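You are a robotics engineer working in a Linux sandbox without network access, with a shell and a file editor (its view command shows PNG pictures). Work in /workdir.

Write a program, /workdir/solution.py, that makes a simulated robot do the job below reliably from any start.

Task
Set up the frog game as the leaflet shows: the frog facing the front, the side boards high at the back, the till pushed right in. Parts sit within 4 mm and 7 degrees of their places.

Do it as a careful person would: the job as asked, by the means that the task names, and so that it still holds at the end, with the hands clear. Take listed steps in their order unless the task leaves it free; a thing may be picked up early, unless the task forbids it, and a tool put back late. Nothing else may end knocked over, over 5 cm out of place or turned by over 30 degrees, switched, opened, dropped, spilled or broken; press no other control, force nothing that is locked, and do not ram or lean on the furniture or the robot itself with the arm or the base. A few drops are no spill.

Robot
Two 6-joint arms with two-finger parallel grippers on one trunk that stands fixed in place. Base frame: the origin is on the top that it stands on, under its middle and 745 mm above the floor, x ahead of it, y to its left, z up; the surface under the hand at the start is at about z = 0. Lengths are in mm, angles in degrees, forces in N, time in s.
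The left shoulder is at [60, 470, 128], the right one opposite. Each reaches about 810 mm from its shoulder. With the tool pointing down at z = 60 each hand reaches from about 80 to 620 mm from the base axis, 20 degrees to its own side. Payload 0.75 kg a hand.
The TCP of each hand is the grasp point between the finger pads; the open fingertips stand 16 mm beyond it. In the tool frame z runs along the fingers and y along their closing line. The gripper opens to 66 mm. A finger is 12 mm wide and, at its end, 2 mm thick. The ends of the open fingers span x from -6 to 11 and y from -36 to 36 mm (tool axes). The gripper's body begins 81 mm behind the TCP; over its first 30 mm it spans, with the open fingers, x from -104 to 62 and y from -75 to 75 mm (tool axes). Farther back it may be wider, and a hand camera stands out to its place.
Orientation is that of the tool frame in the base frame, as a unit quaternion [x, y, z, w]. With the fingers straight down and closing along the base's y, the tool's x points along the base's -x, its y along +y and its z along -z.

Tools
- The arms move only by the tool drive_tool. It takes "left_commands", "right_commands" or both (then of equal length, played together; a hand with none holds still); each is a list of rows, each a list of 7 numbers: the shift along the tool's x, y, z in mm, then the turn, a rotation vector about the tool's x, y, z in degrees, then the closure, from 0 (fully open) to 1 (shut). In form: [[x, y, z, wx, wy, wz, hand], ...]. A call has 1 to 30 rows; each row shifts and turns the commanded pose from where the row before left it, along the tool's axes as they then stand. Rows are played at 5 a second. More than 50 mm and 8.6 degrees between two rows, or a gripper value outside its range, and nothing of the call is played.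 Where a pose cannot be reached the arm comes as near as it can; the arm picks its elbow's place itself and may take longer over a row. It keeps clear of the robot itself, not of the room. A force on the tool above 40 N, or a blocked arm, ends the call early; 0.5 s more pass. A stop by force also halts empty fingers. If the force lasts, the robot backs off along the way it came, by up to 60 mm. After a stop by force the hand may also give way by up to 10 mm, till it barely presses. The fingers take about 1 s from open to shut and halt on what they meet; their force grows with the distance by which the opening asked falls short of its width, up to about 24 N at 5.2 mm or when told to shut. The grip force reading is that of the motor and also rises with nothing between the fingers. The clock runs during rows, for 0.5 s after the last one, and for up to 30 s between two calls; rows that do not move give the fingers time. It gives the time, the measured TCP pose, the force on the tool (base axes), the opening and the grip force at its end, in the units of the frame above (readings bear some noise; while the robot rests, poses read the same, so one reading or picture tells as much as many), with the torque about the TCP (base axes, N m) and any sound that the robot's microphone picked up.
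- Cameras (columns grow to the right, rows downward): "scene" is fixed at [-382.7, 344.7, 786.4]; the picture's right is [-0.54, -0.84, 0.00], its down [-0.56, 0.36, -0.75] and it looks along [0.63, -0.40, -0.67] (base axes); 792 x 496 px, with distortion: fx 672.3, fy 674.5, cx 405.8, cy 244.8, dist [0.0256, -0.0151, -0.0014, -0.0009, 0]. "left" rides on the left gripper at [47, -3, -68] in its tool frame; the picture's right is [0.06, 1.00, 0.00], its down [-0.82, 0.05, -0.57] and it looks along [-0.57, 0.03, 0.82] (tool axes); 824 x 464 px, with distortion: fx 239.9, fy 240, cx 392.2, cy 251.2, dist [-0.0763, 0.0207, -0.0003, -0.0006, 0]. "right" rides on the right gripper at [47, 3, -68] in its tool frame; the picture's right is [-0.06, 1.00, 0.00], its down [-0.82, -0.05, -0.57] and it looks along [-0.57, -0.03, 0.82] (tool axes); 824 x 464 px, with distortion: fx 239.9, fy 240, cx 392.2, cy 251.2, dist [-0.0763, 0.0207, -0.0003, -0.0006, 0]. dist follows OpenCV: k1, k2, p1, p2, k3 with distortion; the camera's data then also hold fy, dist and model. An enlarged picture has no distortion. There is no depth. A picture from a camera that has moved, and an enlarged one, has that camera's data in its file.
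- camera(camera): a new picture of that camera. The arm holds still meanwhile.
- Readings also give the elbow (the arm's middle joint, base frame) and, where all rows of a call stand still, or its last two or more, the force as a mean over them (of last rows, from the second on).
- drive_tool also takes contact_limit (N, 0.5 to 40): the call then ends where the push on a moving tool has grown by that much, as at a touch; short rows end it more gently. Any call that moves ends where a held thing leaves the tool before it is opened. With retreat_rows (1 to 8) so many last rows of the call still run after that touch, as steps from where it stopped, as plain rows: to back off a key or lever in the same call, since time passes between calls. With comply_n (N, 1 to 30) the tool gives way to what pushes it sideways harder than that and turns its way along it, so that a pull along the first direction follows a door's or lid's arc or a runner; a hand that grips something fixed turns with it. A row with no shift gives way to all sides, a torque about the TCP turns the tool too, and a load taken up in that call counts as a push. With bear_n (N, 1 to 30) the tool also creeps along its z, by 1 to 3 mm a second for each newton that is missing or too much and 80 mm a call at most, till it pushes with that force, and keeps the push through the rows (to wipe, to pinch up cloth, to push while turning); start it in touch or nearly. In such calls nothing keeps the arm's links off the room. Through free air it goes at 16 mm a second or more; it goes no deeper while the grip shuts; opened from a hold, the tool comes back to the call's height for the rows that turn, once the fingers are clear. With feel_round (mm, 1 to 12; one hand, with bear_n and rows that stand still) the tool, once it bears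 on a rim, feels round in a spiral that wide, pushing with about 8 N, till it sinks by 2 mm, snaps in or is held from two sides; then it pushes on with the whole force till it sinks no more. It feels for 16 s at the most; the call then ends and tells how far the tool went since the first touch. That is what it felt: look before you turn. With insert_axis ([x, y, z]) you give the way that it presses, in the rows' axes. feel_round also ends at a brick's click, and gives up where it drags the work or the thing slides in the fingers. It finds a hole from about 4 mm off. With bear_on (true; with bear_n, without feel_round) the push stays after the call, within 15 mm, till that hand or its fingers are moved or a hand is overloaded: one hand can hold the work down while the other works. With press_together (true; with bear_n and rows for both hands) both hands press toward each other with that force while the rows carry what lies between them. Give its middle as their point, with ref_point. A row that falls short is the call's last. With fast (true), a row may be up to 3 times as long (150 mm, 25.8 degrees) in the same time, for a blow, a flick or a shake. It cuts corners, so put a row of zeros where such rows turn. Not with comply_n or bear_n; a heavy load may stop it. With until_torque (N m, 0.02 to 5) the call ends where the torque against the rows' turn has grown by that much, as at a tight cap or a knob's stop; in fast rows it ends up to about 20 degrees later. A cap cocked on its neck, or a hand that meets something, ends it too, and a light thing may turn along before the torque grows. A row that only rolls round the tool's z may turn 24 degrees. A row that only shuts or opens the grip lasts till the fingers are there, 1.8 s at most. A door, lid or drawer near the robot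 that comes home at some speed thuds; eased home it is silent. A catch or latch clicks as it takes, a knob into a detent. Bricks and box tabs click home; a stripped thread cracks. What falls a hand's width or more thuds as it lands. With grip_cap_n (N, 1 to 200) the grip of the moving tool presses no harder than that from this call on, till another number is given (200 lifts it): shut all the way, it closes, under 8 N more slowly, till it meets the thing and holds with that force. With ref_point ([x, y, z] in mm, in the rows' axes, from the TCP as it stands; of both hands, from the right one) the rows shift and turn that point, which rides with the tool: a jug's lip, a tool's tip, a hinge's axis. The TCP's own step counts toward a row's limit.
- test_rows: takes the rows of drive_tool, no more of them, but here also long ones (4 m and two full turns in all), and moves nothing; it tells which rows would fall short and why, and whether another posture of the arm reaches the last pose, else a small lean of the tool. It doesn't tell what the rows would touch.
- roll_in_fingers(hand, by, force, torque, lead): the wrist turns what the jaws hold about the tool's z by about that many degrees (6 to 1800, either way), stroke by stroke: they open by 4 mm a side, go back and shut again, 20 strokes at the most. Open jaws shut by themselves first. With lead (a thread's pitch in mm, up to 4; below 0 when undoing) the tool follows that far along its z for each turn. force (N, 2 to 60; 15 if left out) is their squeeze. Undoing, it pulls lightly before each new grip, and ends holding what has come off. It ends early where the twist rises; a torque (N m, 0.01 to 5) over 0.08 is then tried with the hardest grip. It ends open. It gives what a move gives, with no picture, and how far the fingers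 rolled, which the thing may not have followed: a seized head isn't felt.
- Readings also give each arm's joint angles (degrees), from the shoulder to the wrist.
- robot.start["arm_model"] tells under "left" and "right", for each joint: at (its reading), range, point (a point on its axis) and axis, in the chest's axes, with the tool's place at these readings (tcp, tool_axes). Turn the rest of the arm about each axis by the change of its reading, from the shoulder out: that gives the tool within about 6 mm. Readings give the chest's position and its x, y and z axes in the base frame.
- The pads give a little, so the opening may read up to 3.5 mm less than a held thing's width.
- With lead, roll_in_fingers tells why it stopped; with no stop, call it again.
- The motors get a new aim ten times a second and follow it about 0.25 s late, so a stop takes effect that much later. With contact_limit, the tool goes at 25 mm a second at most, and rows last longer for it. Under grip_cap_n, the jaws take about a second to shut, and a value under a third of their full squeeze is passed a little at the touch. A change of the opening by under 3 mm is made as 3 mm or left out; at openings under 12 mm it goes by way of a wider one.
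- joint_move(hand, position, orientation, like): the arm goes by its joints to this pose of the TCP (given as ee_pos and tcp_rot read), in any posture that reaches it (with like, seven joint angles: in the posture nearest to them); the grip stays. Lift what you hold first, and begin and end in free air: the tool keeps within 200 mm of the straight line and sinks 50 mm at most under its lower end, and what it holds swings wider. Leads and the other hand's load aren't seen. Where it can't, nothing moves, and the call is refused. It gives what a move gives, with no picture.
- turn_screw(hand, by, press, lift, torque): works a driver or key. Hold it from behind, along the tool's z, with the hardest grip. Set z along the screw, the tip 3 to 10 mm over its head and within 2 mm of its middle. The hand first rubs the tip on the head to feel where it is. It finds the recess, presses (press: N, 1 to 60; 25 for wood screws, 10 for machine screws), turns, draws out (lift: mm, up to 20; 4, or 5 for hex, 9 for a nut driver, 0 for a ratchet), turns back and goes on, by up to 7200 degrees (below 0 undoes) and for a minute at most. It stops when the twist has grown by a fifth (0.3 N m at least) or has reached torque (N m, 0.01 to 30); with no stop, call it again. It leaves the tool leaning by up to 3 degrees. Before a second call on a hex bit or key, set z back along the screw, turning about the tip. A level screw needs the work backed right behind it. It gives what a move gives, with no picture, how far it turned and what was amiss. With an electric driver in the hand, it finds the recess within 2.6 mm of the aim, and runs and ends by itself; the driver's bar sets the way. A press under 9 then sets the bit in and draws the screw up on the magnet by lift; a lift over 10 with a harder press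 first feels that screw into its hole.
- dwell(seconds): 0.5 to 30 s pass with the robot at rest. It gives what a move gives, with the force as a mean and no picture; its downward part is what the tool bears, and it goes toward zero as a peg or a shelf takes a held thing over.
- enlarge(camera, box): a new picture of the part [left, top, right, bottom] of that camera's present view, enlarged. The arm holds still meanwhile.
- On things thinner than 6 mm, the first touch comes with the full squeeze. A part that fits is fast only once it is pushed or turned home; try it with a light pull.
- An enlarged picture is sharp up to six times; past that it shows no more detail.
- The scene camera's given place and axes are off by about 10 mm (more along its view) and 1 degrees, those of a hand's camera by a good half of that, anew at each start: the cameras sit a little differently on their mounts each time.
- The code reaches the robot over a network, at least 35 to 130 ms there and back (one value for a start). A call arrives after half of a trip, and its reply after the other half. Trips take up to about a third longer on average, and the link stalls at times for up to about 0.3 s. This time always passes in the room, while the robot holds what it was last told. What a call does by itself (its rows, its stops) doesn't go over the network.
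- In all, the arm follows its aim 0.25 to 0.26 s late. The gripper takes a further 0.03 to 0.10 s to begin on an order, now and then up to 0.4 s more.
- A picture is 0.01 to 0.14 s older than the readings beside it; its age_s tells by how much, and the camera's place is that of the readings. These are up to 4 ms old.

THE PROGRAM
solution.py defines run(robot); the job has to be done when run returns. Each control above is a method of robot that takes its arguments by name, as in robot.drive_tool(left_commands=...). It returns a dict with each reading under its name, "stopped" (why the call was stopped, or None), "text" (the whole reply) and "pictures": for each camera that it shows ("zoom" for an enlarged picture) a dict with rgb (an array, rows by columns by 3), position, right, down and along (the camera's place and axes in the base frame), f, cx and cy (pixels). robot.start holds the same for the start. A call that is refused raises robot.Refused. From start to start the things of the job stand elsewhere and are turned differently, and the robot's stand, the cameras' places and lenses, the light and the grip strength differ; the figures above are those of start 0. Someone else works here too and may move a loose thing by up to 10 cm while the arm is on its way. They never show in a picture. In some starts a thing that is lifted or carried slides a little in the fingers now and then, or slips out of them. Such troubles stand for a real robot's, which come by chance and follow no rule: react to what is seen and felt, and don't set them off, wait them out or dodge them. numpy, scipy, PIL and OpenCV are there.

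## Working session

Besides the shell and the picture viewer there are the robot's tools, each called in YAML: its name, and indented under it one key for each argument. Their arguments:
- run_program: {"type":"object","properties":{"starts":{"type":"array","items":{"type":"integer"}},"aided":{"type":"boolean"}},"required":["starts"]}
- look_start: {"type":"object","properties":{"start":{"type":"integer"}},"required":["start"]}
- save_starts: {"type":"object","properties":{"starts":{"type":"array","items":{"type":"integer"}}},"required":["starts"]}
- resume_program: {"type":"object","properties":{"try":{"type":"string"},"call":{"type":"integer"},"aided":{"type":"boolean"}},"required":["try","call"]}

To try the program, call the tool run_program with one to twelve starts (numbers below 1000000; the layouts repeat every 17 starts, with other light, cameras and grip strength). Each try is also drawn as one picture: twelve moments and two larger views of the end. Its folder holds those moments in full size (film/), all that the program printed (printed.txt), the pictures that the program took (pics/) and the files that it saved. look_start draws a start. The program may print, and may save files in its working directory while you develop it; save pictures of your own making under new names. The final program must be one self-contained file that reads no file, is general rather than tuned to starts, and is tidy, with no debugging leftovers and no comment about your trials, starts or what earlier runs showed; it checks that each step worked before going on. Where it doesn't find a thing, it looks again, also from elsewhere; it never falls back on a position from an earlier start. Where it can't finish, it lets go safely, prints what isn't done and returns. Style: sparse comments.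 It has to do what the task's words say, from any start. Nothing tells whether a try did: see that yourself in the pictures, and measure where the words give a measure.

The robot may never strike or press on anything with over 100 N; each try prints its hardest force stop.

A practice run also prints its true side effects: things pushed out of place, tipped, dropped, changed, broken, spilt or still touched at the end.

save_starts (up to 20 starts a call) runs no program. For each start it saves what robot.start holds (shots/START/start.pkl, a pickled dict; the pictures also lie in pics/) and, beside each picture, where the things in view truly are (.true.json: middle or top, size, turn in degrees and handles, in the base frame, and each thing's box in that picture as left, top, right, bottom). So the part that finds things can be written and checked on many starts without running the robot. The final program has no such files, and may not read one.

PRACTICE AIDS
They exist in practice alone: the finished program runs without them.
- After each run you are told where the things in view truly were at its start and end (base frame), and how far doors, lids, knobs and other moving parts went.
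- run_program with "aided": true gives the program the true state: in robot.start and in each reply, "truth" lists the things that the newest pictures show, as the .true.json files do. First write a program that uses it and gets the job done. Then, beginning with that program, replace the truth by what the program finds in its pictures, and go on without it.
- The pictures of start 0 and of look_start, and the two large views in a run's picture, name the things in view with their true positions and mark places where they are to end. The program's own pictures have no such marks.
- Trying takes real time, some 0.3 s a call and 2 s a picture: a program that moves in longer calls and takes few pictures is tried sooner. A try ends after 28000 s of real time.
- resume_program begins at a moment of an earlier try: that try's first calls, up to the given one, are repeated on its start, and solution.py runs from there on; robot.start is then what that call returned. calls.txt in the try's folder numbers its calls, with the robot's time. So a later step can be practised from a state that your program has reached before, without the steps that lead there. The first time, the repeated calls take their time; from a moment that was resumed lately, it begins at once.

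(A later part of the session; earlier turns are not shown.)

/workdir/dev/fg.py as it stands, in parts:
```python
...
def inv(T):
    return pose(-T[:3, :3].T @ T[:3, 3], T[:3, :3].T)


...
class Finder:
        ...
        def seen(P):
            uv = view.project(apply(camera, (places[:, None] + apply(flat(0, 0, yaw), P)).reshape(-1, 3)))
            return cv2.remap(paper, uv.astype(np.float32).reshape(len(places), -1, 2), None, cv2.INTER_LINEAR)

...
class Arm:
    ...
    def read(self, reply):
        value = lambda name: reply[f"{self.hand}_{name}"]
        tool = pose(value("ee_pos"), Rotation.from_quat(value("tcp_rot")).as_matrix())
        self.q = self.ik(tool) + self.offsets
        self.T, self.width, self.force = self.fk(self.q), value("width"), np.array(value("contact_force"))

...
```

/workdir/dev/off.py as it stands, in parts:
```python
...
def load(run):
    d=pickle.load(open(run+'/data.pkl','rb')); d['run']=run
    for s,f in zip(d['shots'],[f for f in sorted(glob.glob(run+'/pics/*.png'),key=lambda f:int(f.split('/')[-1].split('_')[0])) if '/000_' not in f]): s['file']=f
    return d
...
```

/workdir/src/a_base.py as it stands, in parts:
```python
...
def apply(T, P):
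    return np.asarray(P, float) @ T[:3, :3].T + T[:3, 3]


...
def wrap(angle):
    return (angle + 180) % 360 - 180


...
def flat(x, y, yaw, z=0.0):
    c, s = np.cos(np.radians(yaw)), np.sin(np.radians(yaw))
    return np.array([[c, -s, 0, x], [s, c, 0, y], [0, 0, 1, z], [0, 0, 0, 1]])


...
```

```bash
cd /workdir/dev; cat > drift.py <<'E'
import sys,glob,re,numpy as np
from collections import defaultdict
np.set_printoptions(precision=1,suppress=True,linewidth=200)
D=defaultdict(list)
nums=lambda l:np.array([float(x) for x in re.findall(r'-?\d+\.\d*(?:e-?\d+)?',l.split(']')[0])])
for run in sorted(glob.glob(f'/workdir/runs/{sys.argv[1]}_*')):
    cur='';ap=lu=None;seen=set()
    for l in open(run+'/log.txt'):
        if l.startswith('====='): cur=l[6:].strip()
        elif l.startswith('  approach'): ap=nums(l)
        elif l.startswith('lined'): lu=nums(l)
        elif l.startswith('step') and lu is not None:
            st=nums(l)
            if cur not in seen: D[cur].append((run[-3:],lu,st)); seen.add(cur)
            lu=None
for k,v in D.items():
    print(k)
    print('  dx',np.array([(s-l)[[0,3]].mean() for _,l,s in v]))
    print('  dy',np.array([(s-l)[4] for _,l,s in v]))
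    print('   z',np.array([s[[2,5]].max() for _,l,s in v]))
E
python drift.py 023; awk '/===== right side board/{f=1} /===== left side board/{f=0} f' ../runs/023_start506/log.txt | grep -v "route\|watch\|\] t" | cut -c1-150 | sed -n 10,40p
```

```text
frog
  dx [-0.3  0.2 -0.1 -0.1  0.2  0.6  0.  -0.3  0.6 -0.4  0.1  0.2]
  dy [ 0.5 -0.2 -0.5  0.9 -0.1  0.5  0.1  0.1  1.4  1.2  0.8  0.8]
   z [ 0.1 -0.9 -0.  -1.1 -0.6 -2.1  0.1 -1.  -1.6 -1.4 -0.4 -3.1]
paddle wheel
  dx [ 0.2  0.6  0.  -0.7 -1.1 -0.5  0.5  0.1 -0.5  0.2 -0.4 -0.5]
  dy [-0.4  0.1 -0.7 -0.4 -0.2 -0.6  0.1 -1.2  0.4  0.3 -0.8  0. ]
   z [-0.1 -0.3 -0.9 -1.7  0.5 -0.1 -0.8 -0.6  0.1 -0.8  0.2  0.6]
left bridge
  dx [ 0.5  0.3 -0.3  0.6 -0.2  0.6  0.7 -1.  -0.4  1.1  0.2 -0.1]
  dy [-0.5 -0.4 -0.9 -0.8  0.3 -1.4  0.6 -1.1 -0.5 -0.3  0.4  0.8]
   z [ 0.1  0.3  6.2  0.9 -2.1 -0.2 -0.8  1.   5.1 13.1  2.6  1.4]
right bridge
  dx [-0.5  0.6  1.1  0.3 -0.7 -0.4  0.6  3.7  0.4  0.2 -0.6  0.3]
  dy [ 0.5 -0.4 -0.1  0.3 -0.8  0.2 -0.  -1.2  0.3 -0.3 -0.  -0.2]
   z [-0.6  0.2 -0.3  0.6 -0.2 -0.5 -0.1  9.6 -0.9  0.1 -0.7 -0.5]
back board
  dx [-0.7  0.  -0.7  1.   0.7  0.7 -0.2  0.1  0.3 -1.5 -0.3 -0.9]
  dy [ 0.2 -0.3 -0.9 -0.9  0.9 -0.8 -0.2 -1.1 -0.9  0.6 -0.6  0.4]
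   z [ 2.9  0.1  2.3 -0.2  0.8  0.4 -1.2  1.7 -0.6  0.6 -0.1  2. ]
right side board
  dx [ 0.4  0.7 -0.4  1.9 -0.3  0.8  1.4  1.4  1.2  0.8  0.2  0.1]
  dy [-0.2 -1.6 -0.5 -5.2 -0.8 -1.7 -2.8 -1.6 -1.1  0.9 -0.4 -0.4]
   z [ 0.5 -0.7  0.8 -0.9 -0.7 -0.4 -0.3 -1.2  0.4 -0.6  0.1  0.6]
left side board
  dx [ 1.1  0.5  0.1  0.6  0.2  1.7  0.7  0.8  0.2 -0.   0.2  0.9]
  dy [ 1.1 -0.1  0.2  0.1  0.8  0.9  0.1  1.3 -0.3  0.8  0.5  0.2]
   z [ 0.  -0.7  0.9 -0.1  1.   0.1  0.1  0.1  0.1 -0.3 -0.2 -0.5]
till
  dx [-1.6 -0.4  0.8 -0.9 -0.9  0.3 -0.2  1.3  0.8 -1.4 -0.6  0.1]
  dy [-0.5  0.3  0.4 -7.1 -7.2  0.8  0.6 -0.2 -1.1 -6.2 -6.7 -7.4]
   z [ 0.2 -0.6  0.9  0.2 -0.4 -0.1 -0.4  0.7  0.4 -0.4  0.5 -2.2]
sight [(0.82, 136), (0.86, 425), (0.69, 32)] cab [-0.02  0.59  0.14  0.01] slip [ 0.08  0.01 -0.02 -0.01  0.2  -0.02]
plan right side board 13.4 right [ 7.21  0.   54.61] [  0. -40.   0.] 6
  approach [-0.07 -1.06  1.31]
grasp off [-0.27  0.8   1.75  0.15 -0.2   0.18] width 5.0
===== right side board
sight [(0.93, 120), (0.87, 374), (0.82, 45)] cab [ 0.67  0.85 -0.41  0.38] slip [ 1.12 -0.12  0.21  0.68 -0.27 -0.17]
  approach [-1.03  0.73  1.69 -1.07  0.42  0.83]
  approach [0.37 0.16 1.03 0.3  0.76 0.59]
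sight [(0.76, 147), (0.86, 415), (0.91, 55)] cab [ 1.   -0.1   0.26  0.02] slip [ 0.23 -0.23 -0.19  0.68  0.34 -0.37]
lined up [-0.18  0.04  0.86 -0.28  0.36 -0.47]
sight [(0.83, 162), (0.84, 406), (0.83, 47)] cab [ 0.19 -0.    0.36 -0.07] slip [ 0.03 -0.14  0.38  0.78  0.38 -0.22]
step [ 1.25 -1.53 -0.32  1.19 -2.44 -1.08] [ 0.1 -1.   1.1]
sight [(0.89, 151), (0.84, 408), (0.85, 53)] cab [-0.25 -0.22  0.05 -0.01] slip [-0.11  0.03 -0.49  0.61  0.04  0.08]
step [-2.62 -0.71 -0.04 -2.7  -2.28 -1.04] [-1.6  6.8 -0.8]
sight [(0.9, 143), (0.86, 400), (0.81, 47)] cab [ 0.29  0.04 -0.15  0.04] slip [-0.13  0.21 -0.34 -0.45  2.87  0.48]
step [-1.08 -0.98  3.95 -1.32 -1.31 -5.05] [ 0.8 -0.2  0.6]
  approach [-0.41 -0.21  0.58 -0.49  0.32 -0.16]
sight [(0.89, 149), (0.86, 400), (0.87, 55)] cab [-0.29 -0.09  0.02  0.01] slip [ 0.11 -0.23  0.26 -0.09 -0.22 -0.59]
lined up [ 0.04 -1.77 -0.2   0.01  0.17 -0.43]
  approach [ 0.67 -0.59  0.31  0.63 -0.67 -0.3 ]
sight [(0.9, 153), (0.85, 397), (0.87, 52)] cab [ 0.29  0.18  0.04 -0.07] slip [-0.06 -0.08  0.12  0.04  0.01 -0.14]
lined up [ 0.69 -0.89 -0.05  0.65 -0.54 -0.63]
sight [(0.89, 155), (0.85, 407), (0.85, 48)] cab [-0.22  0.09  0.06  0.04] slip [ 0.37 -0.02  0.15  0.18 -1.75  0.03]
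step [ 2.03  0.14 -0.53  2.35 -0.34  5.54] [-1.  -0.9  5.3]
  approach [-0.38 -0.26 -0.24 -0.36 -0.46 -0.09]
sight [(0.89, 142), (0.85, 409), (0.87, 52)] cab [ 0.06 -0.1   0.12  0.  ] slip [-0.23  0.01 -0.32 -0.29 -0.32 -0.  ]
lined up [ 0.   -0.3  -0.54  0.07  0.03  0.45]
sight [(0.9, 149), (0.86, 412), (0.9, 50)] cab [-0.11  0.18  0.01 -0.04] slip [-0.11  0.    0.18  0.01 -1.48  0.08]
step [ 2.3   0.6  -0.9   2.62  0.17  5.38] [-0.7 -0.3  6. ]
  approach [-0.12 -0.32 -0.18 -0.12 -0.5  -0.26]
sight [(0.88, 152), (0.87, 420), (0.87, 54)] cab [ 0.03 -0.2   0.03 -0.02] slip [ 0.25 -0.03 -0.35 -0.08 -0.69 -0.15]
```

```bash
cd /workdir/dev; cat off.py vz.py | head -90; python - <<'E'
import pickle
d=pickle.load(open('/workdir/runs/023_start506/data.pkl','rb'))
s=[x for x in d['shots'] if x['n']>330][0]
print(s['n'],s['hand']); 
for t in s['truth']: print(t)
E
```

```text
from vz import *
import fg
fg.log=lambda *a: None
class Rob: pass
def load(run):
    d=pickle.load(open(run+'/data.pkl','rb')); d['run']=run
    for s,f in zip(d['shots'],[f for f in sorted(glob.glob(run+'/pics/*.png'),key=lambda f:int(f.split('/')[-1].split('_')[0])) if '/000_' not in f]): s['file']=f
    return d
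def pic(d,s): return loadpic(s['file'])
def arms(d):
    r=Rob(); r.start=dict(d['start'],pictures={h:loadpic(f"{d['run']}/pics/000_{h}.png") for h in ('left','right')})
    return {h:Arm(r,h) for h in ('right','left')}
def view(d,s,final=False):
    v=View(pic(d,s),[Frame(s['T'],(0.7,0.15)),Frame(s['mount'])]); v.add(finger_model(s['width']),v.chain[:1],False); v.balance(); return v
RUNS=sorted(glob.glob('/workdir/runs/01[45]_*'))
NAMES={'brass frog':(FROG,0,(0,2.5,0)),'paddle wheel':(WHEEL,90,(0,0,14.5)),'little bridge':(BRIDGE,0,(0,0,0)),'token till':(TILL,0,(0,-28,0)),'arched back board':(BACK,0,(0,0,9)),'sloping side board':(SIDE,0,(0,0,9)),'frog game cabinet':(CABINET,0,(0,0,0))}
def truths(d):
    c=[t for t in d['truth'] if 'cabinet' in t['name']][0]; o=d['C'][:2,3]-c['centre'][:2]; out=[]
    for t in d['truth']:
        if t['name'] in NAMES:
            m,dy,p=NAMES[t['name']]; out.append((t['name'],m,d['C'] if m is CABINET else flat(*(o+t['centre'][:2]),t['yaw']+dy)@shift(*p)))
    return out
import sys,json,pickle,glob; sys.path.insert(0,'/workdir/dev')
from fg import *
import fg
np.set_printoptions(suppress=True,precision=2,linewidth=220)
def loadpic(path):
    p=json.load(open(path[:-4]+'.json')); p['rgb']=cv2.imread(path)[...,::-1].copy(); return p
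def draw(v,scale=2,crop=None,allm=True,gain=1.0,most=1500):
    im=np.clip(v.rgb*gain,0,255).astype(np.uint8)
    x0=y0=0
    if crop is not None:
        x0,y0,x1,y1=[int(a) for a in crop]; x0=max(x0,0); y0=max(y0,0); im=im[y0:y1,x0:x1]
    im=cv2.resize(im,None,fx=scale,fy=scale,interpolation=cv2.INTER_CUBIC)
    for model,chain,fitted in v.things:
        if not (fitted or allm) or len(model.edges)==0: continue
        P,n,c,cr=v.outline(model,chain,most)
        if not len(P): continue
        uv=(v.project(apply(v.relative(chain),P))-[x0,y0]+0.5)*scale-0.5
        for u,k in zip(uv,cr):
            cv2.circle(im,(int(round(u[0]*16)),int(round(u[1]*16))),10,(0,255,255) if k else ((255,0,255) if fitted else (80,160,255)),-1,cv2.LINE_AA,4)
    return im
def around(v,model,chain,m=12):
    uv=v.project(apply(v.relative(chain),model.points)); return np.r_[np.maximum(uv.min(0)-m,0),np.minimum(uv.max(0)+m,v.size)]
def tile(ims,cols,out='/tmp/a.png',labels=None):
    w=max(i.shape[1] for i in ims); h=max(i.shape[0] for i in ims)
    W=np.zeros((h*((len(ims)+cols-1)//cols),w*cols,3),np.uint8)
    for k,i in enumerate(ims):
        W[(k//cols)*h:(k//cols)*h+i.shape[0],(k%cols)*w:(k%cols)*w+i.shape[1]]=i
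        if labels: cv2.putText(W,str(labels[k]),((k%cols)*w+4,(k//cols)*h+14),0,0.45,(255,255,0),1)
    cv2.imwrite(out,W[...,::-1])
def fitcrop(v,model,chain,size=520,**kw):
    b=around(v,model,chain); s=size/max(b[2]-b[0],b[3]-b[1],1)
    return draw(v,s,b,**kw)
331 left
{'name': 'frog game cabinet', 'centre': [200.0, -7.0, 48.0], 'size': [280.0, 220.0, 96.0], 'yaw': -87.0, 'tilt': 0, 'foot_top_z': [0.0, 96.0]}
{'name': 'arched back board', 'centre': [300.0, -3.0, 120.0], 'size': [236.0, 6.0, 115.0], 'yaw': 93.0, 'tilt': 0, 'foot_top_z': [63.0, 178.0]}
{'name': 'sloping side board', 'centre': [221.0, 301.0, 46.0], 'size': [172.0, 6.0, 75.0], 'yaw': 25.0, 'tilt': 0, 'foot_top_z': [9.0, 84.0]}
{'name': 'little bridge', 'centre': [144.0, -95.0, 81.0], 'size': [74.0, 18.0, 38.0], 'yaw': -87.0, 'tilt': 0, 'foot_top_z': [62.0, 101.0]}
{'name': 'sloping side board', 'centre': [206.0, -137.0, 144.0], 'size': [172.0, 6.0, 75.0], 'yaw': 3.0, 'tilt': 4, 'foot_top_z': [100.0, 188.0]}
{'name': 'little bridge', 'centre': [136.0, 75.0, 81.0], 'size': [74.0, 18.0, 38.0], 'yaw': -87.0, 'tilt': 0, 'foot_top_z': [62.0, 101.0]}
{'name': 'brass frog', 'centre': [233.0, -6.0, 91.0], 'size': [54.0, 61.0, 57.0], 'yaw': -87.0, 'tilt': 0, 'foot_top_z': [62.0, 119.0]}
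{'name': 'paddle wheel', 'centre': [139.0, -10.0, 86.0], 'size': [29.0, 29.0, 58.0], 'yaw': 3.0, 'tilt': 90, 'foot_top_z': [68.0, 104.0]}
{'name': 'token till', 'centre': [84.0, -295.0, 21.0], 'size': [116.0, 112.0, 42.0], 'yaw': -115.0, 'tilt': 0, 'foot_top_z': [0.0, 42.0]}
{'name': 'board rest', 'centre': [239.0, 263.0, 12.0], 'size': [120.0, 150.0, 24.0], 'yaw': -65.0, 'tilt': 0, 'foot_top_z': [0.0, 24.0]}
{'name': 'game leaflet', 'centre': [519.0, -440.0, 133.0], 'size': [420.0, 193.0, 265.0], 'yaw': -89.0, 'tilt': 0, 'foot_top_z': [0.0, 265.0]}
```

```bash
cd /workdir/dev; cat > tt.py <<'E'
import sys,re
from off import *
run='/workdir/runs/'+sys.argv[1]; name=sys.argv[2]; a,b=int(sys.argv[3]),int(sys.argv[4])
d=pickle.load(open(run+'/data.pkl','rb'))
L=open(run+'/log.txt').read().split('\n'); notes={}; n=0
for l in L:
    if l.startswith('   ['): n=int(l.split()[1])
    elif l.startswith(('lined','step','sits','TROUBLE','pushed')): notes[n]=notes.get(n,'')+re.sub(' +',' ',l)[:75]
for s in d['shots']:
    if a<=s['n']<=b and s['n'] in notes:
        c=[t for t in s['truth'] if 'cabinet' in t['name']]
        if not c: continue
        c=c[0]; C=flat(*c['centre'][:2],c['yaw'])
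        ts=[t for t in s['truth'] if name in t['name']]
        if len(sys.argv)>5: ts=sorted(ts,key=lambda t:abs(apply(inv(C),t['centre'])[0]-float(sys.argv[5])))[:1]
        for t in ts: print(s['n'],apply(inv(C),t['centre']).round(1),wrap(t['yaw']-c['yaw']),t['tilt'],t['foot_top_z'],notes[s['n']])
E
python tt.py 023_start503 till 740 840; for s in 504 509 510 511; do grep -A3 "^lined" ../runs/023_start$s/log.txt | tail -1 >/dev/null; awk '/===== till/{f=1} f' ../runs/023_start$s/log.txt | grep "^lined\|^step" | sed 's/  */ /g'| head -8; echo; done
```

```text
744 [  -0.6 -161.6   35. ] 1.0 0 [13.0, 56.0] step [-0.08 -7.86 -0.81 -0.08 -6.91 -0.23] [ -4.8 -12.4 0.5]
752 [  -1.1 -175.2   34. ] 0.0 0 [13.0, 56.0] lined up [ 1.47 -1.75 -4.16 1.45 -1.09 -2.03]
757 [  -2.7 -173.6   37. ] 0.0 1 [15.0, 59.0] lined up [-0.19 0.1 -0.48 -0.19 0.32 -0.34]
762 [  -5.7 -164.1   35. ] 3.0 1 [13.0, 57.0] step [ -6.23 -13.39 -2.74 -6.35 -8.58 -2.35] [-4.1 -9.2 -0.6]
769 [  -1.7 -173.9   37. ] 0.0 1 [14.0, 59.0] lined up [ 0.96 0.5 -0.6 0.95 0.52 0.02]
774 [  -1.3 -163.5   35. ] 0.0 1 [13.0, 57.0] step [-0.09 -9.28 -1.42 -0.09 -8.36 -1.12] [ -5. -14. 1.1]TROUBLE the till does not go in
806 [  -0.1 -175.5   35. ] 0.0 0 [14.0, 56.0] lined up [ 1.15 -0.65 -1.08 1.15 0.01 -1.03]
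812 [  -1.1 -175.2   36. ] 0.0 0 [14.0, 57.0] lined up [ 0.54 -0.48 -0.59 0.54 -0.67 -0.37]
817 [  -0.6 -161.6   34. ] 1.0 0 [13.0, 56.0] step [ 0.47 -8.89 -3.04 0.44 -7.32 -1.33] [ -3.5 -12.5 -0.1]
823 [  -1.1 -175.2   35. ] 0.0 1 [13.0, 58.0] lined up [ 2. -0.77 -2.09 2. -0.82 -1.7 ]
828 [  -3.  -174.5   37. ] 0.0 1 [14.0, 59.0] lined up [ 0.2 -0.38 -0.55 0.2 -0.54 -0.87]
833 [  -1.  -162.5   35. ] 1.0 1 [13.0, 56.0] step [-1.54 -9.04 -0.96 -1.54 -8.07 -1.28] [ -5.1 -13.2 2.2]
839 [  -0.1 -175.5   35. ] 0.0 0 [13.0, 56.0] lined up [ 0.92 -0.48 -0.83 0.92 -0.23 -0.48]
lined up [-0.47 0.12 -2.44 -0.47 -0.11 -1.52]
step [-1.4 -8.97 -1.05 -1.42 -7.3 -0.42] [-4.8 -9.6 2.7]
lined up [-0.07 -0.1 -1.36 -0.07 0.15 -0.73]
step [-0.76 -8.31 -1.35 -0.79 -6.08 -0.97] [ -3.8 -12.2 1.1]
lined up [ 0.45 -0.39 -1.24 0.45 -0.34 -0.93]
step [ 0.12 -0.08 -0.53 0.12 -0.03 -0.13] [-0.2 -5.5 0.8]
step [-0.28 0.1 0.61 -0.28 -0.43 -0.28] [-0.7 -7.4 -0.4]

lined up [-0.61 0.84 0.03 -0.61 1.26 0.09]
lined up [-0.67 -0.68 0.68 -0.67 -0.84 0.16]
step [ -1.99 -10.44 -1.52 -2.06 -7. -0.42] [-2.7 -3.1 -1.2]
lined up [ 0.73 1.16 -0.87 0.73 0.83 -0.83]
lined up [-0.46 0.32 1.54 -0.46 0.22 1.69]
step [-2.46 -2.75 1.07 -2.48 -0.64 1.57] [-2.5 7.6 -3.1]
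step [-1. -2.44 0.75 -1. -1.87 0.73] [-0.8 -2.9 -0.2]

lined up [ 0.17 -0.63 0.18 0.17 0.13 -0.22]
step [-0.43 -8.24 0.34 -0.44 -6.58 0.52] [ -3.1 -11.9 -0.2]
lined up [ 0.58 -0.57 -0.74 0.58 -0.28 -1.05]
step [ 0.19 -1.07 1.03 0.19 -0.9 1.1 ] [-0.7 -6.3 -0.9]
step [-0.21 0.53 1.24 -0.22 0.37 0.39] [-0.7 -7.2 -0.4]

lined up [ 2.18 -1.72 -2.78 2.18 -1.51 -2.63]
lined up [ 0.24 -0.15 -0.48 0.24 -0.71 -0.25]
step [ 0.36 -9.83 -2.23 0.35 -8.13 -2.48] [ -5.5 -15. 0.5]
lined up [ 0.97 -0.3 -0.57 0.97 -0.52 0.54]
step [-1. 0.2 1.41 -1.03 0.58 -1.09] [-1.2 -6.5 -0.2]
step [ 1.43 0.03 -0.58 1.38 -0.11 2.61] [-1.1 -5.8 0.5]
```

```bash
cd /workdir; grep -n -B3 "^step \[ 2.03" runs/023_start506/log.txt | cut -c1-80; ls runs/023_start506/v | sed -n 50,80p | tr '\n' ' '
```

```text
275-sight [(0.89, 155), (0.85, 407), (0.85, 48)] cab [-0.22  0.09  0.06  0.04] s
276-   [ 360 sight ] t 654.1
277-   [ 362 sight ] t 654.1
278:step [ 2.03  0.14 -0.53  2.35 -0.34  5.54] [-1.  -0.9  5.3]
225_sight.jpg 228_sight.jpg 230_sight.jpg 234_sight.jpg 236_sight.jpg 241_refit.jpg 245_refit.jpg 252_sight.jpg 254_sight.jpg 260_sight.jpg 262_sight.jpg 265_sight.jpg 267_sight.jpg 270_sight.jpg 272_sight.jpg 275_sight.jpg 277_sight.jpg 280_sight.jpg 282_sight.jpg 286_sight.jpg 288_sight.jpg 292_refit.jpg 296_refit.jpg 304_sight.jpg 306_sight.jpg 309_sight.jpg 311_sight.jpg 323_sight.jpg 325_sight.jpg 329_sight.jpg 331_sight.jpg 
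```

```bash
cd /workdir/runs/023_start506/v; python - <<'E'
import cv2,numpy as np
ims=[cv2.resize(cv2.imread(f'{n}_sight.jpg'),None,fx=1.6,fy=1.6,interpolation=cv2.INTER_CUBIC) for n in (360,362)]
cv2.imwrite('/tmp/a.png',np.vstack([i[40:640] for i in ims]))
E
```

```text
(no output)
```

View /tmp/a.png

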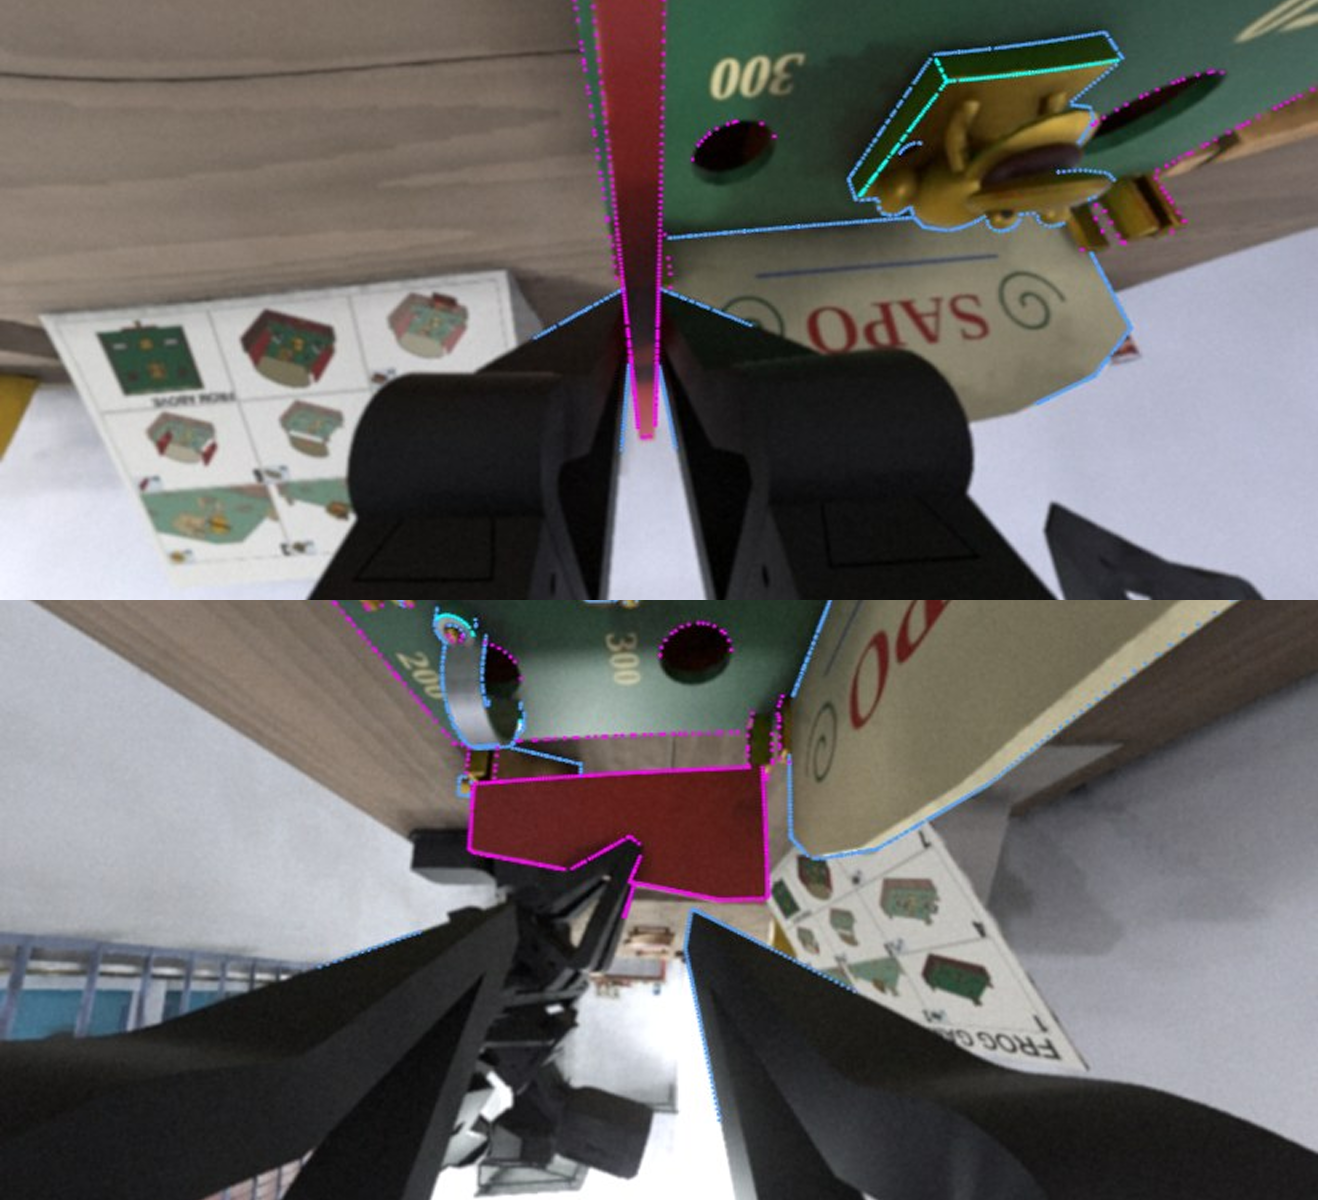

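```bash
cd /workdir/dev; awk '/===== right bridge/{f=1} /===== back/{f=0} f' ../runs/023_start507/log.txt | grep -v "route\|watch" | cut -c1-150 | sed 's/  */ /g' | sed -n 1,24p; for s in 502 508 509; do awk '/===== left bridge/{f=1} /===== right br/{f=0} f' ../runs/023_start$s/log.txt | grep "^lined\|^step\|^sits" | sed 's/  */ /g'| head -12; echo; done
```

```text
===== right bridge
plan right bridge 3.84 right [ 3.35 0. 35.26] [ 0. -10. 0.] 18
refit right bridge 0.77 [ 0.16 -0.09 0.13 -0.01 -0.02 0.39]
 [ 279 refit ] t 515.8
 approach [ 1.07 -0.91 -1.97]
refit right bridge 0.71 [-0.31 0.33 0.13 -0.01 -0.01 0.09]
 [ 282 refit ] t 519.7
grasp off [-1.01 1.63 -1.07 -0.16 0.11 -0.01] width 14.0
sight [(0.89, 186), (0.75, 227), (0.96, 54)] cab [-0.27 0.07 -0.31 -0.18] slip [-0.33 0.24 -2.88 -0.56 -0.04 0.35]
 [ 290 sight ] t 542.4
 [ 292 sight ] t 542.4
 approach [ 1.21 -0.36 -2.92 1.18 -0.36 -2.75]
 approach [ 0.37 -1.16 -0.02 0.26 -1.16 -0.03]
 approach [-1.12 -0.45 -0.87 -1.28 -0.46 -1.12]
 approach [-0.11 0.68 0.24 0.2 0.69 0.48]
sight [(0.81, 180), (0.59, 235), (0.59, 74)] cab [ 0.35 0.17 0.26 -0.25] slip [ 0.13 0.09 0.3 -0.25 0.21 -0.05]
 [ 298 sight ] t 555.6
 [ 300 sight ] t 555.6
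lined up [ 0.42 0.03 -0.34 0.42 -0. -0.44]
sight [(0.78, 188), (0.54, 189), (0.25, 75)] cab [-0.31 0.3 0.17 -0. ] slip [ 1.12 0.2 -0.43 -0.57 -11.78 0.51]
 [ 303 sight ] t 560.1
 [ 305 sight ] t 560.1
step [ 4.69 -0.63 -2.37 3.45 -1.2 9.55] [-0.3 -2.6 10.3]
 approach [ 0.55 0.95 -0.57 0.68 0.96 -0.34]
lined up [ 0.04 -0.62 0.52 0.04 -0.53 0.12]
step [-0.22 -1.55 6.03 -0.22 -1.39 6.18] [ 2.6 13.9 0.6]
lined up [-0.28 -0.04 -2.06 -0.28 -0.06 -2.05]
step [-0.51 0.1 -4.96 -0.51 0.32 -4.75] [ 0.5 11. 11.1]
lined up [-1.73 -0.73 0.3 -1.73 -0.94 -0.18]
lined up [-1.03 -0.13 -0.45 -1.03 0.05 -0.52]
step [ 0.25 -0.13 -2.81 0.25 -0.2 -2.74] [0.1 1.4 2.8]
step [-0.15 0.03 1.38 -0.15 -0.19 1.57] [ 0.4 5.1 12.4]
sits left bridge [ 0.47 0.08 -0.18 0.47 0.15 -0.01]

lined up [-0.53 0.48 -0.1 -0.54 0.39 0.7 ]
step [-0.97 0.12 5.12 -0.97 -0.1 4.91] [ 3.6 14.9 0.7]
lined up [-0.47 0.04 1.4 -0.47 0.07 1.25]
step [ 0.33 -0.68 -1.14 0.33 -0.4 -1.44] [0.8 4.1 3. ]
step [ 0.46 -0.34 2.19 0.46 -0.61 2.19] [-1.7 -6.1 4.3]
sits left bridge [ 0.25 -0.45 0.52 0.24 -0.22 -0.16]

lined up [ 2.33 -0.31 -4.87 1.79 0.09 2.97]
lined up [ 0.91 -1.3 -3.64 0.66 -0.69 1.79]
lined up [-0.83 -0.22 1.7 -0.84 0.07 0.67]
step [ 0.32 -0.44 11.43 0.3 -0.22 13.06] [2.3 9.2 7.4]
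lined up [ 0.12 -0.83 0.95 0.12 -0.55 0.17]
step [ 1.2 0.05 7.45 -0.15 0.47 -5. ] [ 1.8 15.9 0.3]
lined up [ 0.83 -1.48 -1.85 0.68 -1.09 2.3 ]
lined up [ 0.61 -0.24 -3.84 0.48 -0.34 0.09]
lined up [-0.4 -1.48 0.75 -0.4 -1.42 1.35]
step [1.97 0.45 0.78 1.88 0.69 3.91] [0.4 0. 3.9]
step [1.42 0.25 5.98 1.32 0.06 2.58] [-1.2 -7.6 4.3]
lined up [-0.13 -0.39 -0.77 -0.19 -0.21 1.89]
```

```bash
cd /workdir/runs/023_start507/v; python - <<'E'
import cv2,numpy as np
ims=[cv2.resize(cv2.imread(f'{n}_sight.jpg')[20:300,200:620],None,fx=2,fy=2,interpolation=cv2.INTER_CUBIC) for n in (298,300,303,305)]
cv2.imwrite('/tmp/a.png',np.vstack([np.hstack(ims[:2]),np.hstack(ims[2:])]))
E
```

```text
(no output)
```

View /tmp/a.png

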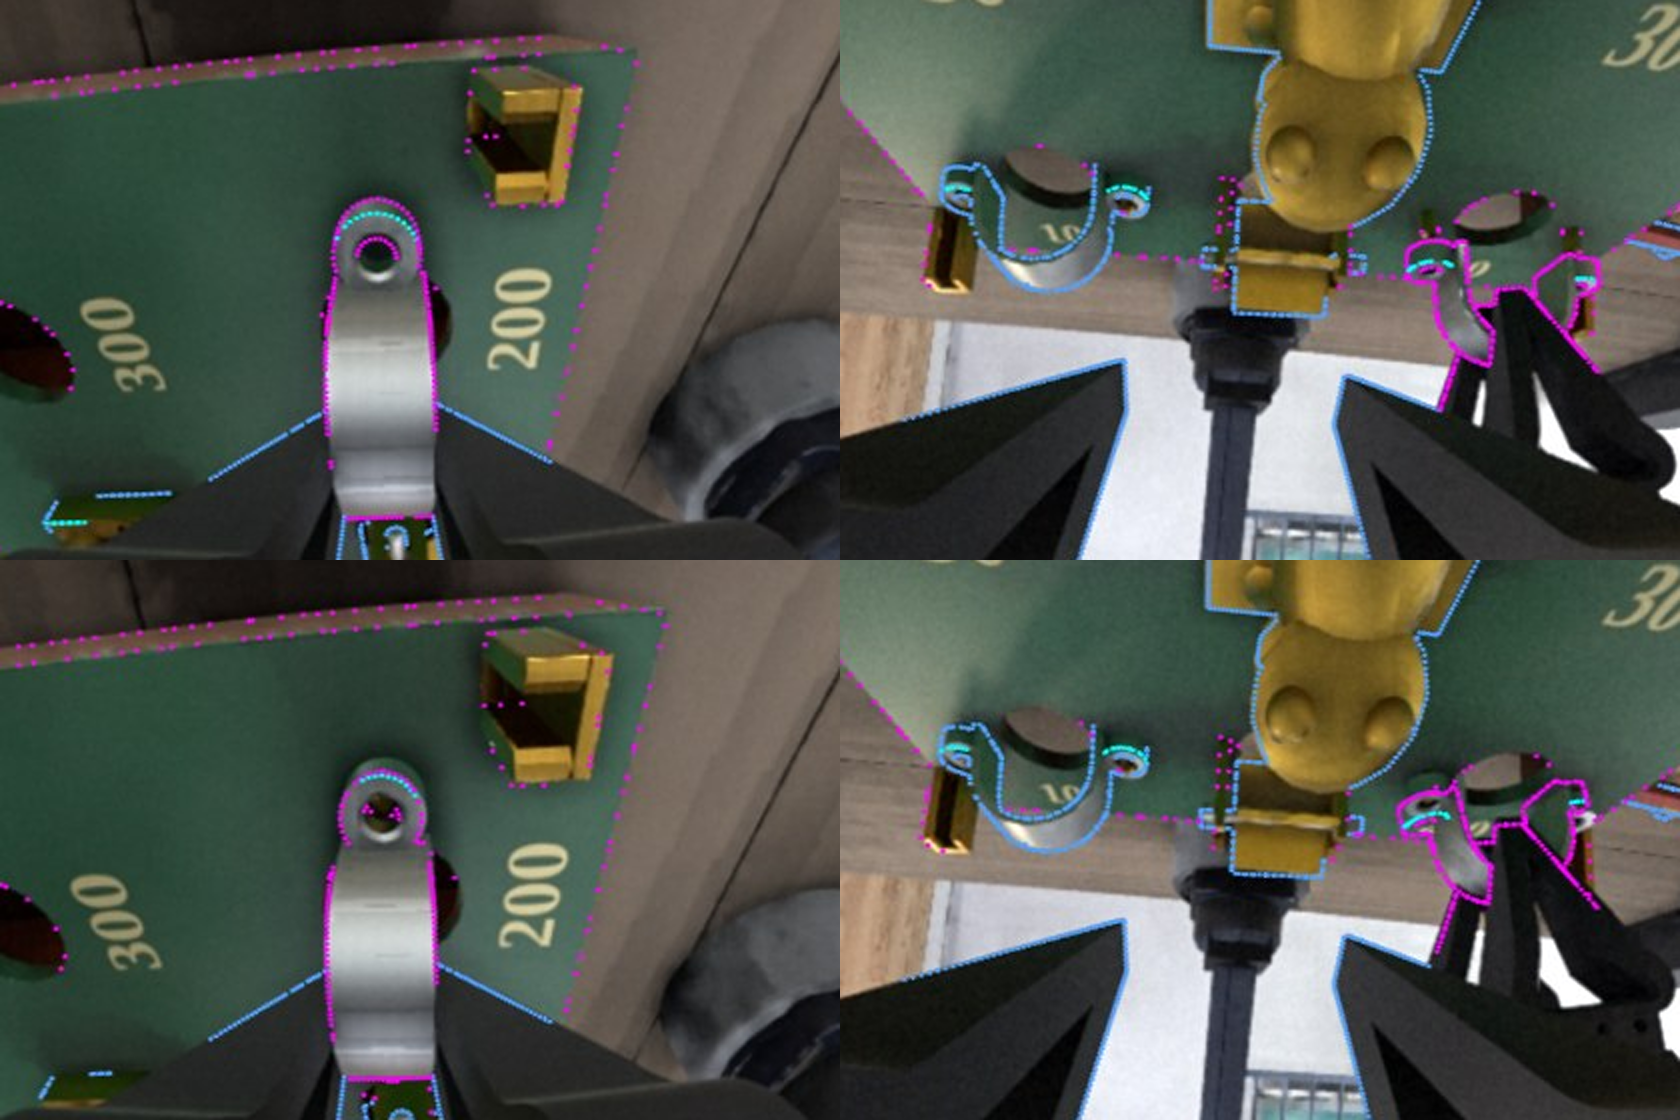

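```bash
cd /workdir/runs; c(){ grep -v "watch\|approach" | cut -c1-170 | sed 's/  */ /g'; }; echo "## 507"; grep -B14 "^TROUBLE the left bridge is not" 023_start507/log.txt | c; echo "## 508"; grep -B7 -A7 "^TROUBLE the till is not" 023_start508/log.txt | c;  echo "## 501"; grep -B8 -A12 "^STOP" 023_start501/log.txt | c;  grep -B7 "^TROUBLE the till is not" 023_start501/log.txt | c; echo "## 509";  awk '/===== till/{f=1} f' 023_start509/log.txt | grep -v "^sight\|sight \]\|^turned"| c | head -60
```

```text
## 507
refit left bridge 0.77 [-0.35 0.02 0.11 -0. -0.01 0.17]
 [ 160 refit ] t 296.9
grasp off [-0.2 1.84 0.34 0.04 0.07 -0.02] width 15.6
 route left 25 [array([312., 157., 196.])]
 route right 25 [array([ 225., -267., 187.]), array([173., 90., 146.])]
sight [(0.81, 222), (0.46, 200), (0.96, 27)] cab [-0.62 0.09 0.46 -0.08] slip [-1.69 0.38 -4.71 0.37 -2.84 0.74]
 [ 168 sight ] t 321.3
 [ 170 sight ] t 321.3
sight [(0.79, 170), (0.38, 201), (0.31, 32)] cab [-0.28 0.25 0.02 0.01] slip [-3.64 0.36 -3.44 -0.03 1.33 0.76]
 [ 173 sight ] t 329.0
 [ 175 sight ] t 329.0
TROUBLE the left bridge is not where it should be
## 508
 [ 440 sight ] t 732.4
 [ 442 sight ] t 732.4
plan till 22.41 right [17.86 -4. 35.15] [ -15.69 -0. -179.32] 8
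 route left 25 [array([230., 340., 240.])]
 route right 25 [array([ 202., -303., 100.])]
refit till 0.01 [10.68 0.04 -0. -0. -0. -0.43]
 [ 446 refit ] t 744.5
TROUBLE the till is not where it was
 route right 25 [array([ 230., -340., 240.])]
===== till
 route right 25 [array([ 262., -347., 248.])]
 route right 25 [array([ 189., -315., 248.])]
 spot [(2.32, array([ 279., -277., -3.]), -119, 0), (2.32, array([ 279., -277., -3.]), -119, 0), (2.31, array([ 279., -277., -3.]), -119, 0), (2.09, array([ 279., 
 [ 454 find ] t 770.4
 [ 457 find ] t 770.4
## 501
 route right 25 [array([ 246., -317., 210.]), array([ 237., -337., 99.])]
refit till 0.86 [ 1.37 -0.2 -0.08 0.02 0.04 0.09]
 [ 407 refit ] t 714.3
refit till 0.85 [-0.31 -0.1 -0. 0.02 0.07 0.03]
 [ 411 refit ] t 720.8
grasp off [ 0.88 -0.31 0.43 0.02 0.31 -0.05] width 7.1
STOP 415 right the right arm was stopped: stopped in row 8 (right hand): the held thing left the tool; the commanded pose is now the measured one | t: 728.9 right joints 
TROUBLE the right arm was stopped: stopped in row 8 (right hand): the held thing left the tool; the commanded pose is now the measured one
 route right 25 [array([ 230., -340., 240.])]
===== till
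 route right 25 [array([ 253., -361., 248.])]
 route right 25 [array([ 218., -289., 248.])]
 spot [(2.54, array([ 240., -328., -4.]), -76, 1), (2.54, array([ 240., -328., -4.]), -76, 1), (2.52, array([ 240., -328., -4.]), -76, 1), (2.48, array([ 239., -32
 [ 424 find ] t 757.9
 [ 427 find ] t 757.9
 route right 25 [array([ 249., -360., 248.])]
 route right 25 [array([ 220., -286., 248.])]
 spot [(2.67, array([ 239., -328., -3.]), -76, 0), (2.66, array([ 239., -328., -3.]), -76, 0), (2.65, array([ 239., -328., -3.]), -76, 0), (2.55, array([ 239., -32
 [ 430 find ] t 777.6
 [ 470 sight ] t 854.7
 [ 472 sight ] t 854.7
plan till 22.79 right [17.86 -4. 35.15] [ -15.69 -0. -179.32] 8
 route left 25 [array([230., 340., 240.])]
 route right 25 [array([ 179., -329., 150.]), array([ 240., -346., 98.])]
refit till 0.35 [ 0.17 7.23 0.21 0.9 -0.49 0.13]
 [ 478 refit ] t 872.2
TROUBLE the till is not where it was
## 509
===== till
plan till 110.43 right [-23. -4. 34.] [ -0. -0. -180.] 8
 route left 25 [array([230., 340., 240.])]
 route right 25 [array([ 141., -227., 192.]), array([ 147., -301., 99.])]
refit till 0.48 [-2. 1.22 -0.17 0.02 0. 0.65]
 [ 949 refit ] t 1402.3
refit till 0.38 [-0.09 -0.27 -0.07 -0.01 -0. -0.04]
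 [ 952 refit ] t 1406.4
TROUBLE the till is not where it was
 route right 25 [array([ 230., -340., 240.])]
===== till
 route right 25 [array([ 233., -330., 248.])]
 route right 25 [array([ 158., -357., 248.])]
 spot [(1.93, array([ 157., -320., -3.]), -74, 1), (1.93, array([ 157., -320., -3.]), -74, 1), (1.91, array([ 157., -320., -3.]), -74, 1), (1.6, array([ 157., -319
 [ 961 find ] t 1436.2
 [ 964 find ] t 1436.2
sits till [231.09 31.12 -12.1 228.15 55.17 -11.08]
plan till 111.38 right [-17. -4. 34.] [0. 0. 0.] 8
 route right 25 [array([ 147., -305., 95.])]
refit till 0.8 [ 1.71 0.69 0.67 -0.12 0.65 -0.02]
 [ 968 refit ] t 1451.4
refit till 0.79 [ 1.33 0.45 -0.47 0.42 0.05 -0.03]
 [ 971 refit ] t 1455.4
grasp off [ 0.4 -0.45 0.84 0.1 0.25 -0.15] width 7.0
set down till 0 [ 251.49 -325.19 34.84]
 route right 25 [array([ 252., -325., 80.])]
 route right 25 [array([ 181., -266., 163.]), array([ 135., -202., 160.])]
 route left 25 [array([257., 20., 262.])]
post 14.8 11
plan till 23.6 right [17.86 -4. 35.15] [ -15.69 -0. -179.32] 8
 route left 25 [array([230., 340., 240.])]
 route right 25 [array([ 178., -268., 157.]), array([ 261., -358., 100.])]
refit till 0.39 [-1.53 0.05 -0.06 0.02 0. -0.2 ]
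 [ 1009 refit ] t 1525.0
TROUBLE the till is not where it was
 route right 25 [array([ 230., -340., 240.])]
===== till
 route right 25 [array([ 307., -380., 248.])]
 route right 25 [array([ 236., -344., 248.])]
 spot [(2.4, array([ 260., -339., -2.]), -74, 1), (2.39, array([ 260., -339., -2.]), -74, 1), (2.38, array([ 260., -339., -2.]), -74, 1), (2.18, array([ 259., -339
 [ 1017 find ] t 1554.2
 [ 1020 find ] t 1554.2
sits till [253.57 91.44 -9.32 253.04 101.65 -10.83]
plan till 37.76 right [48. 18.97 33.1 ] [-15.69 -15.69 -89. ] 4
 route right 25 [array([ 291., -381., 95.])]
refit till 0.87 [ 1.22 -0.1 0.54 -0.35 -1.12 -0. ]
 [ 1023 refit ] t 1566.8
refit till 0.87 [-0.08 -0.13 0.66 -0.05 -0.1 0.06]
 [ 1027 refit ] t 1574.0
grasp off [-0.4 0.1 0.23 0.1 0.17 0.14] width 4.3
 route left 25 [array([119., 21., 179.])]
TROUBLE the right arm has no free way
 route left 25 [array([230., 340., 240.])]
set down till 0 [ 291.63 -380.57 33.18]
 route right 25 [array([ 292., -381., 78.])]
===== till
plan till 37.77 right [48. 18.97 33.1 ] [-15.69 -15.69 -89. ] 4
 route right 25 [array([ 292., -381., 98.])]
refit till 0.85 [ 1.42 -0.78 -0.33 0.01 -0.04 -0.52]
 [ 1043 refit ] t 1621.3
```

```bash
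cd /workdir/runs; python - <<'E'
import cv2,numpy as np
fs=['023_start507/v/168_sight','023_start507/v/173_sight','023_start507/v/175_sight','023_start508/v/446_refit','023_start501/v/478_refit','023_start509/v/952_refit']
ims=[cv2.imread(f+'.jpg') for f in fs]
cv2.imwrite('/tmp/a.png',np.vstack([np.hstack(ims[k:k+2]) for k in (0,2,4)]))
E
```

```text
(no output)
```

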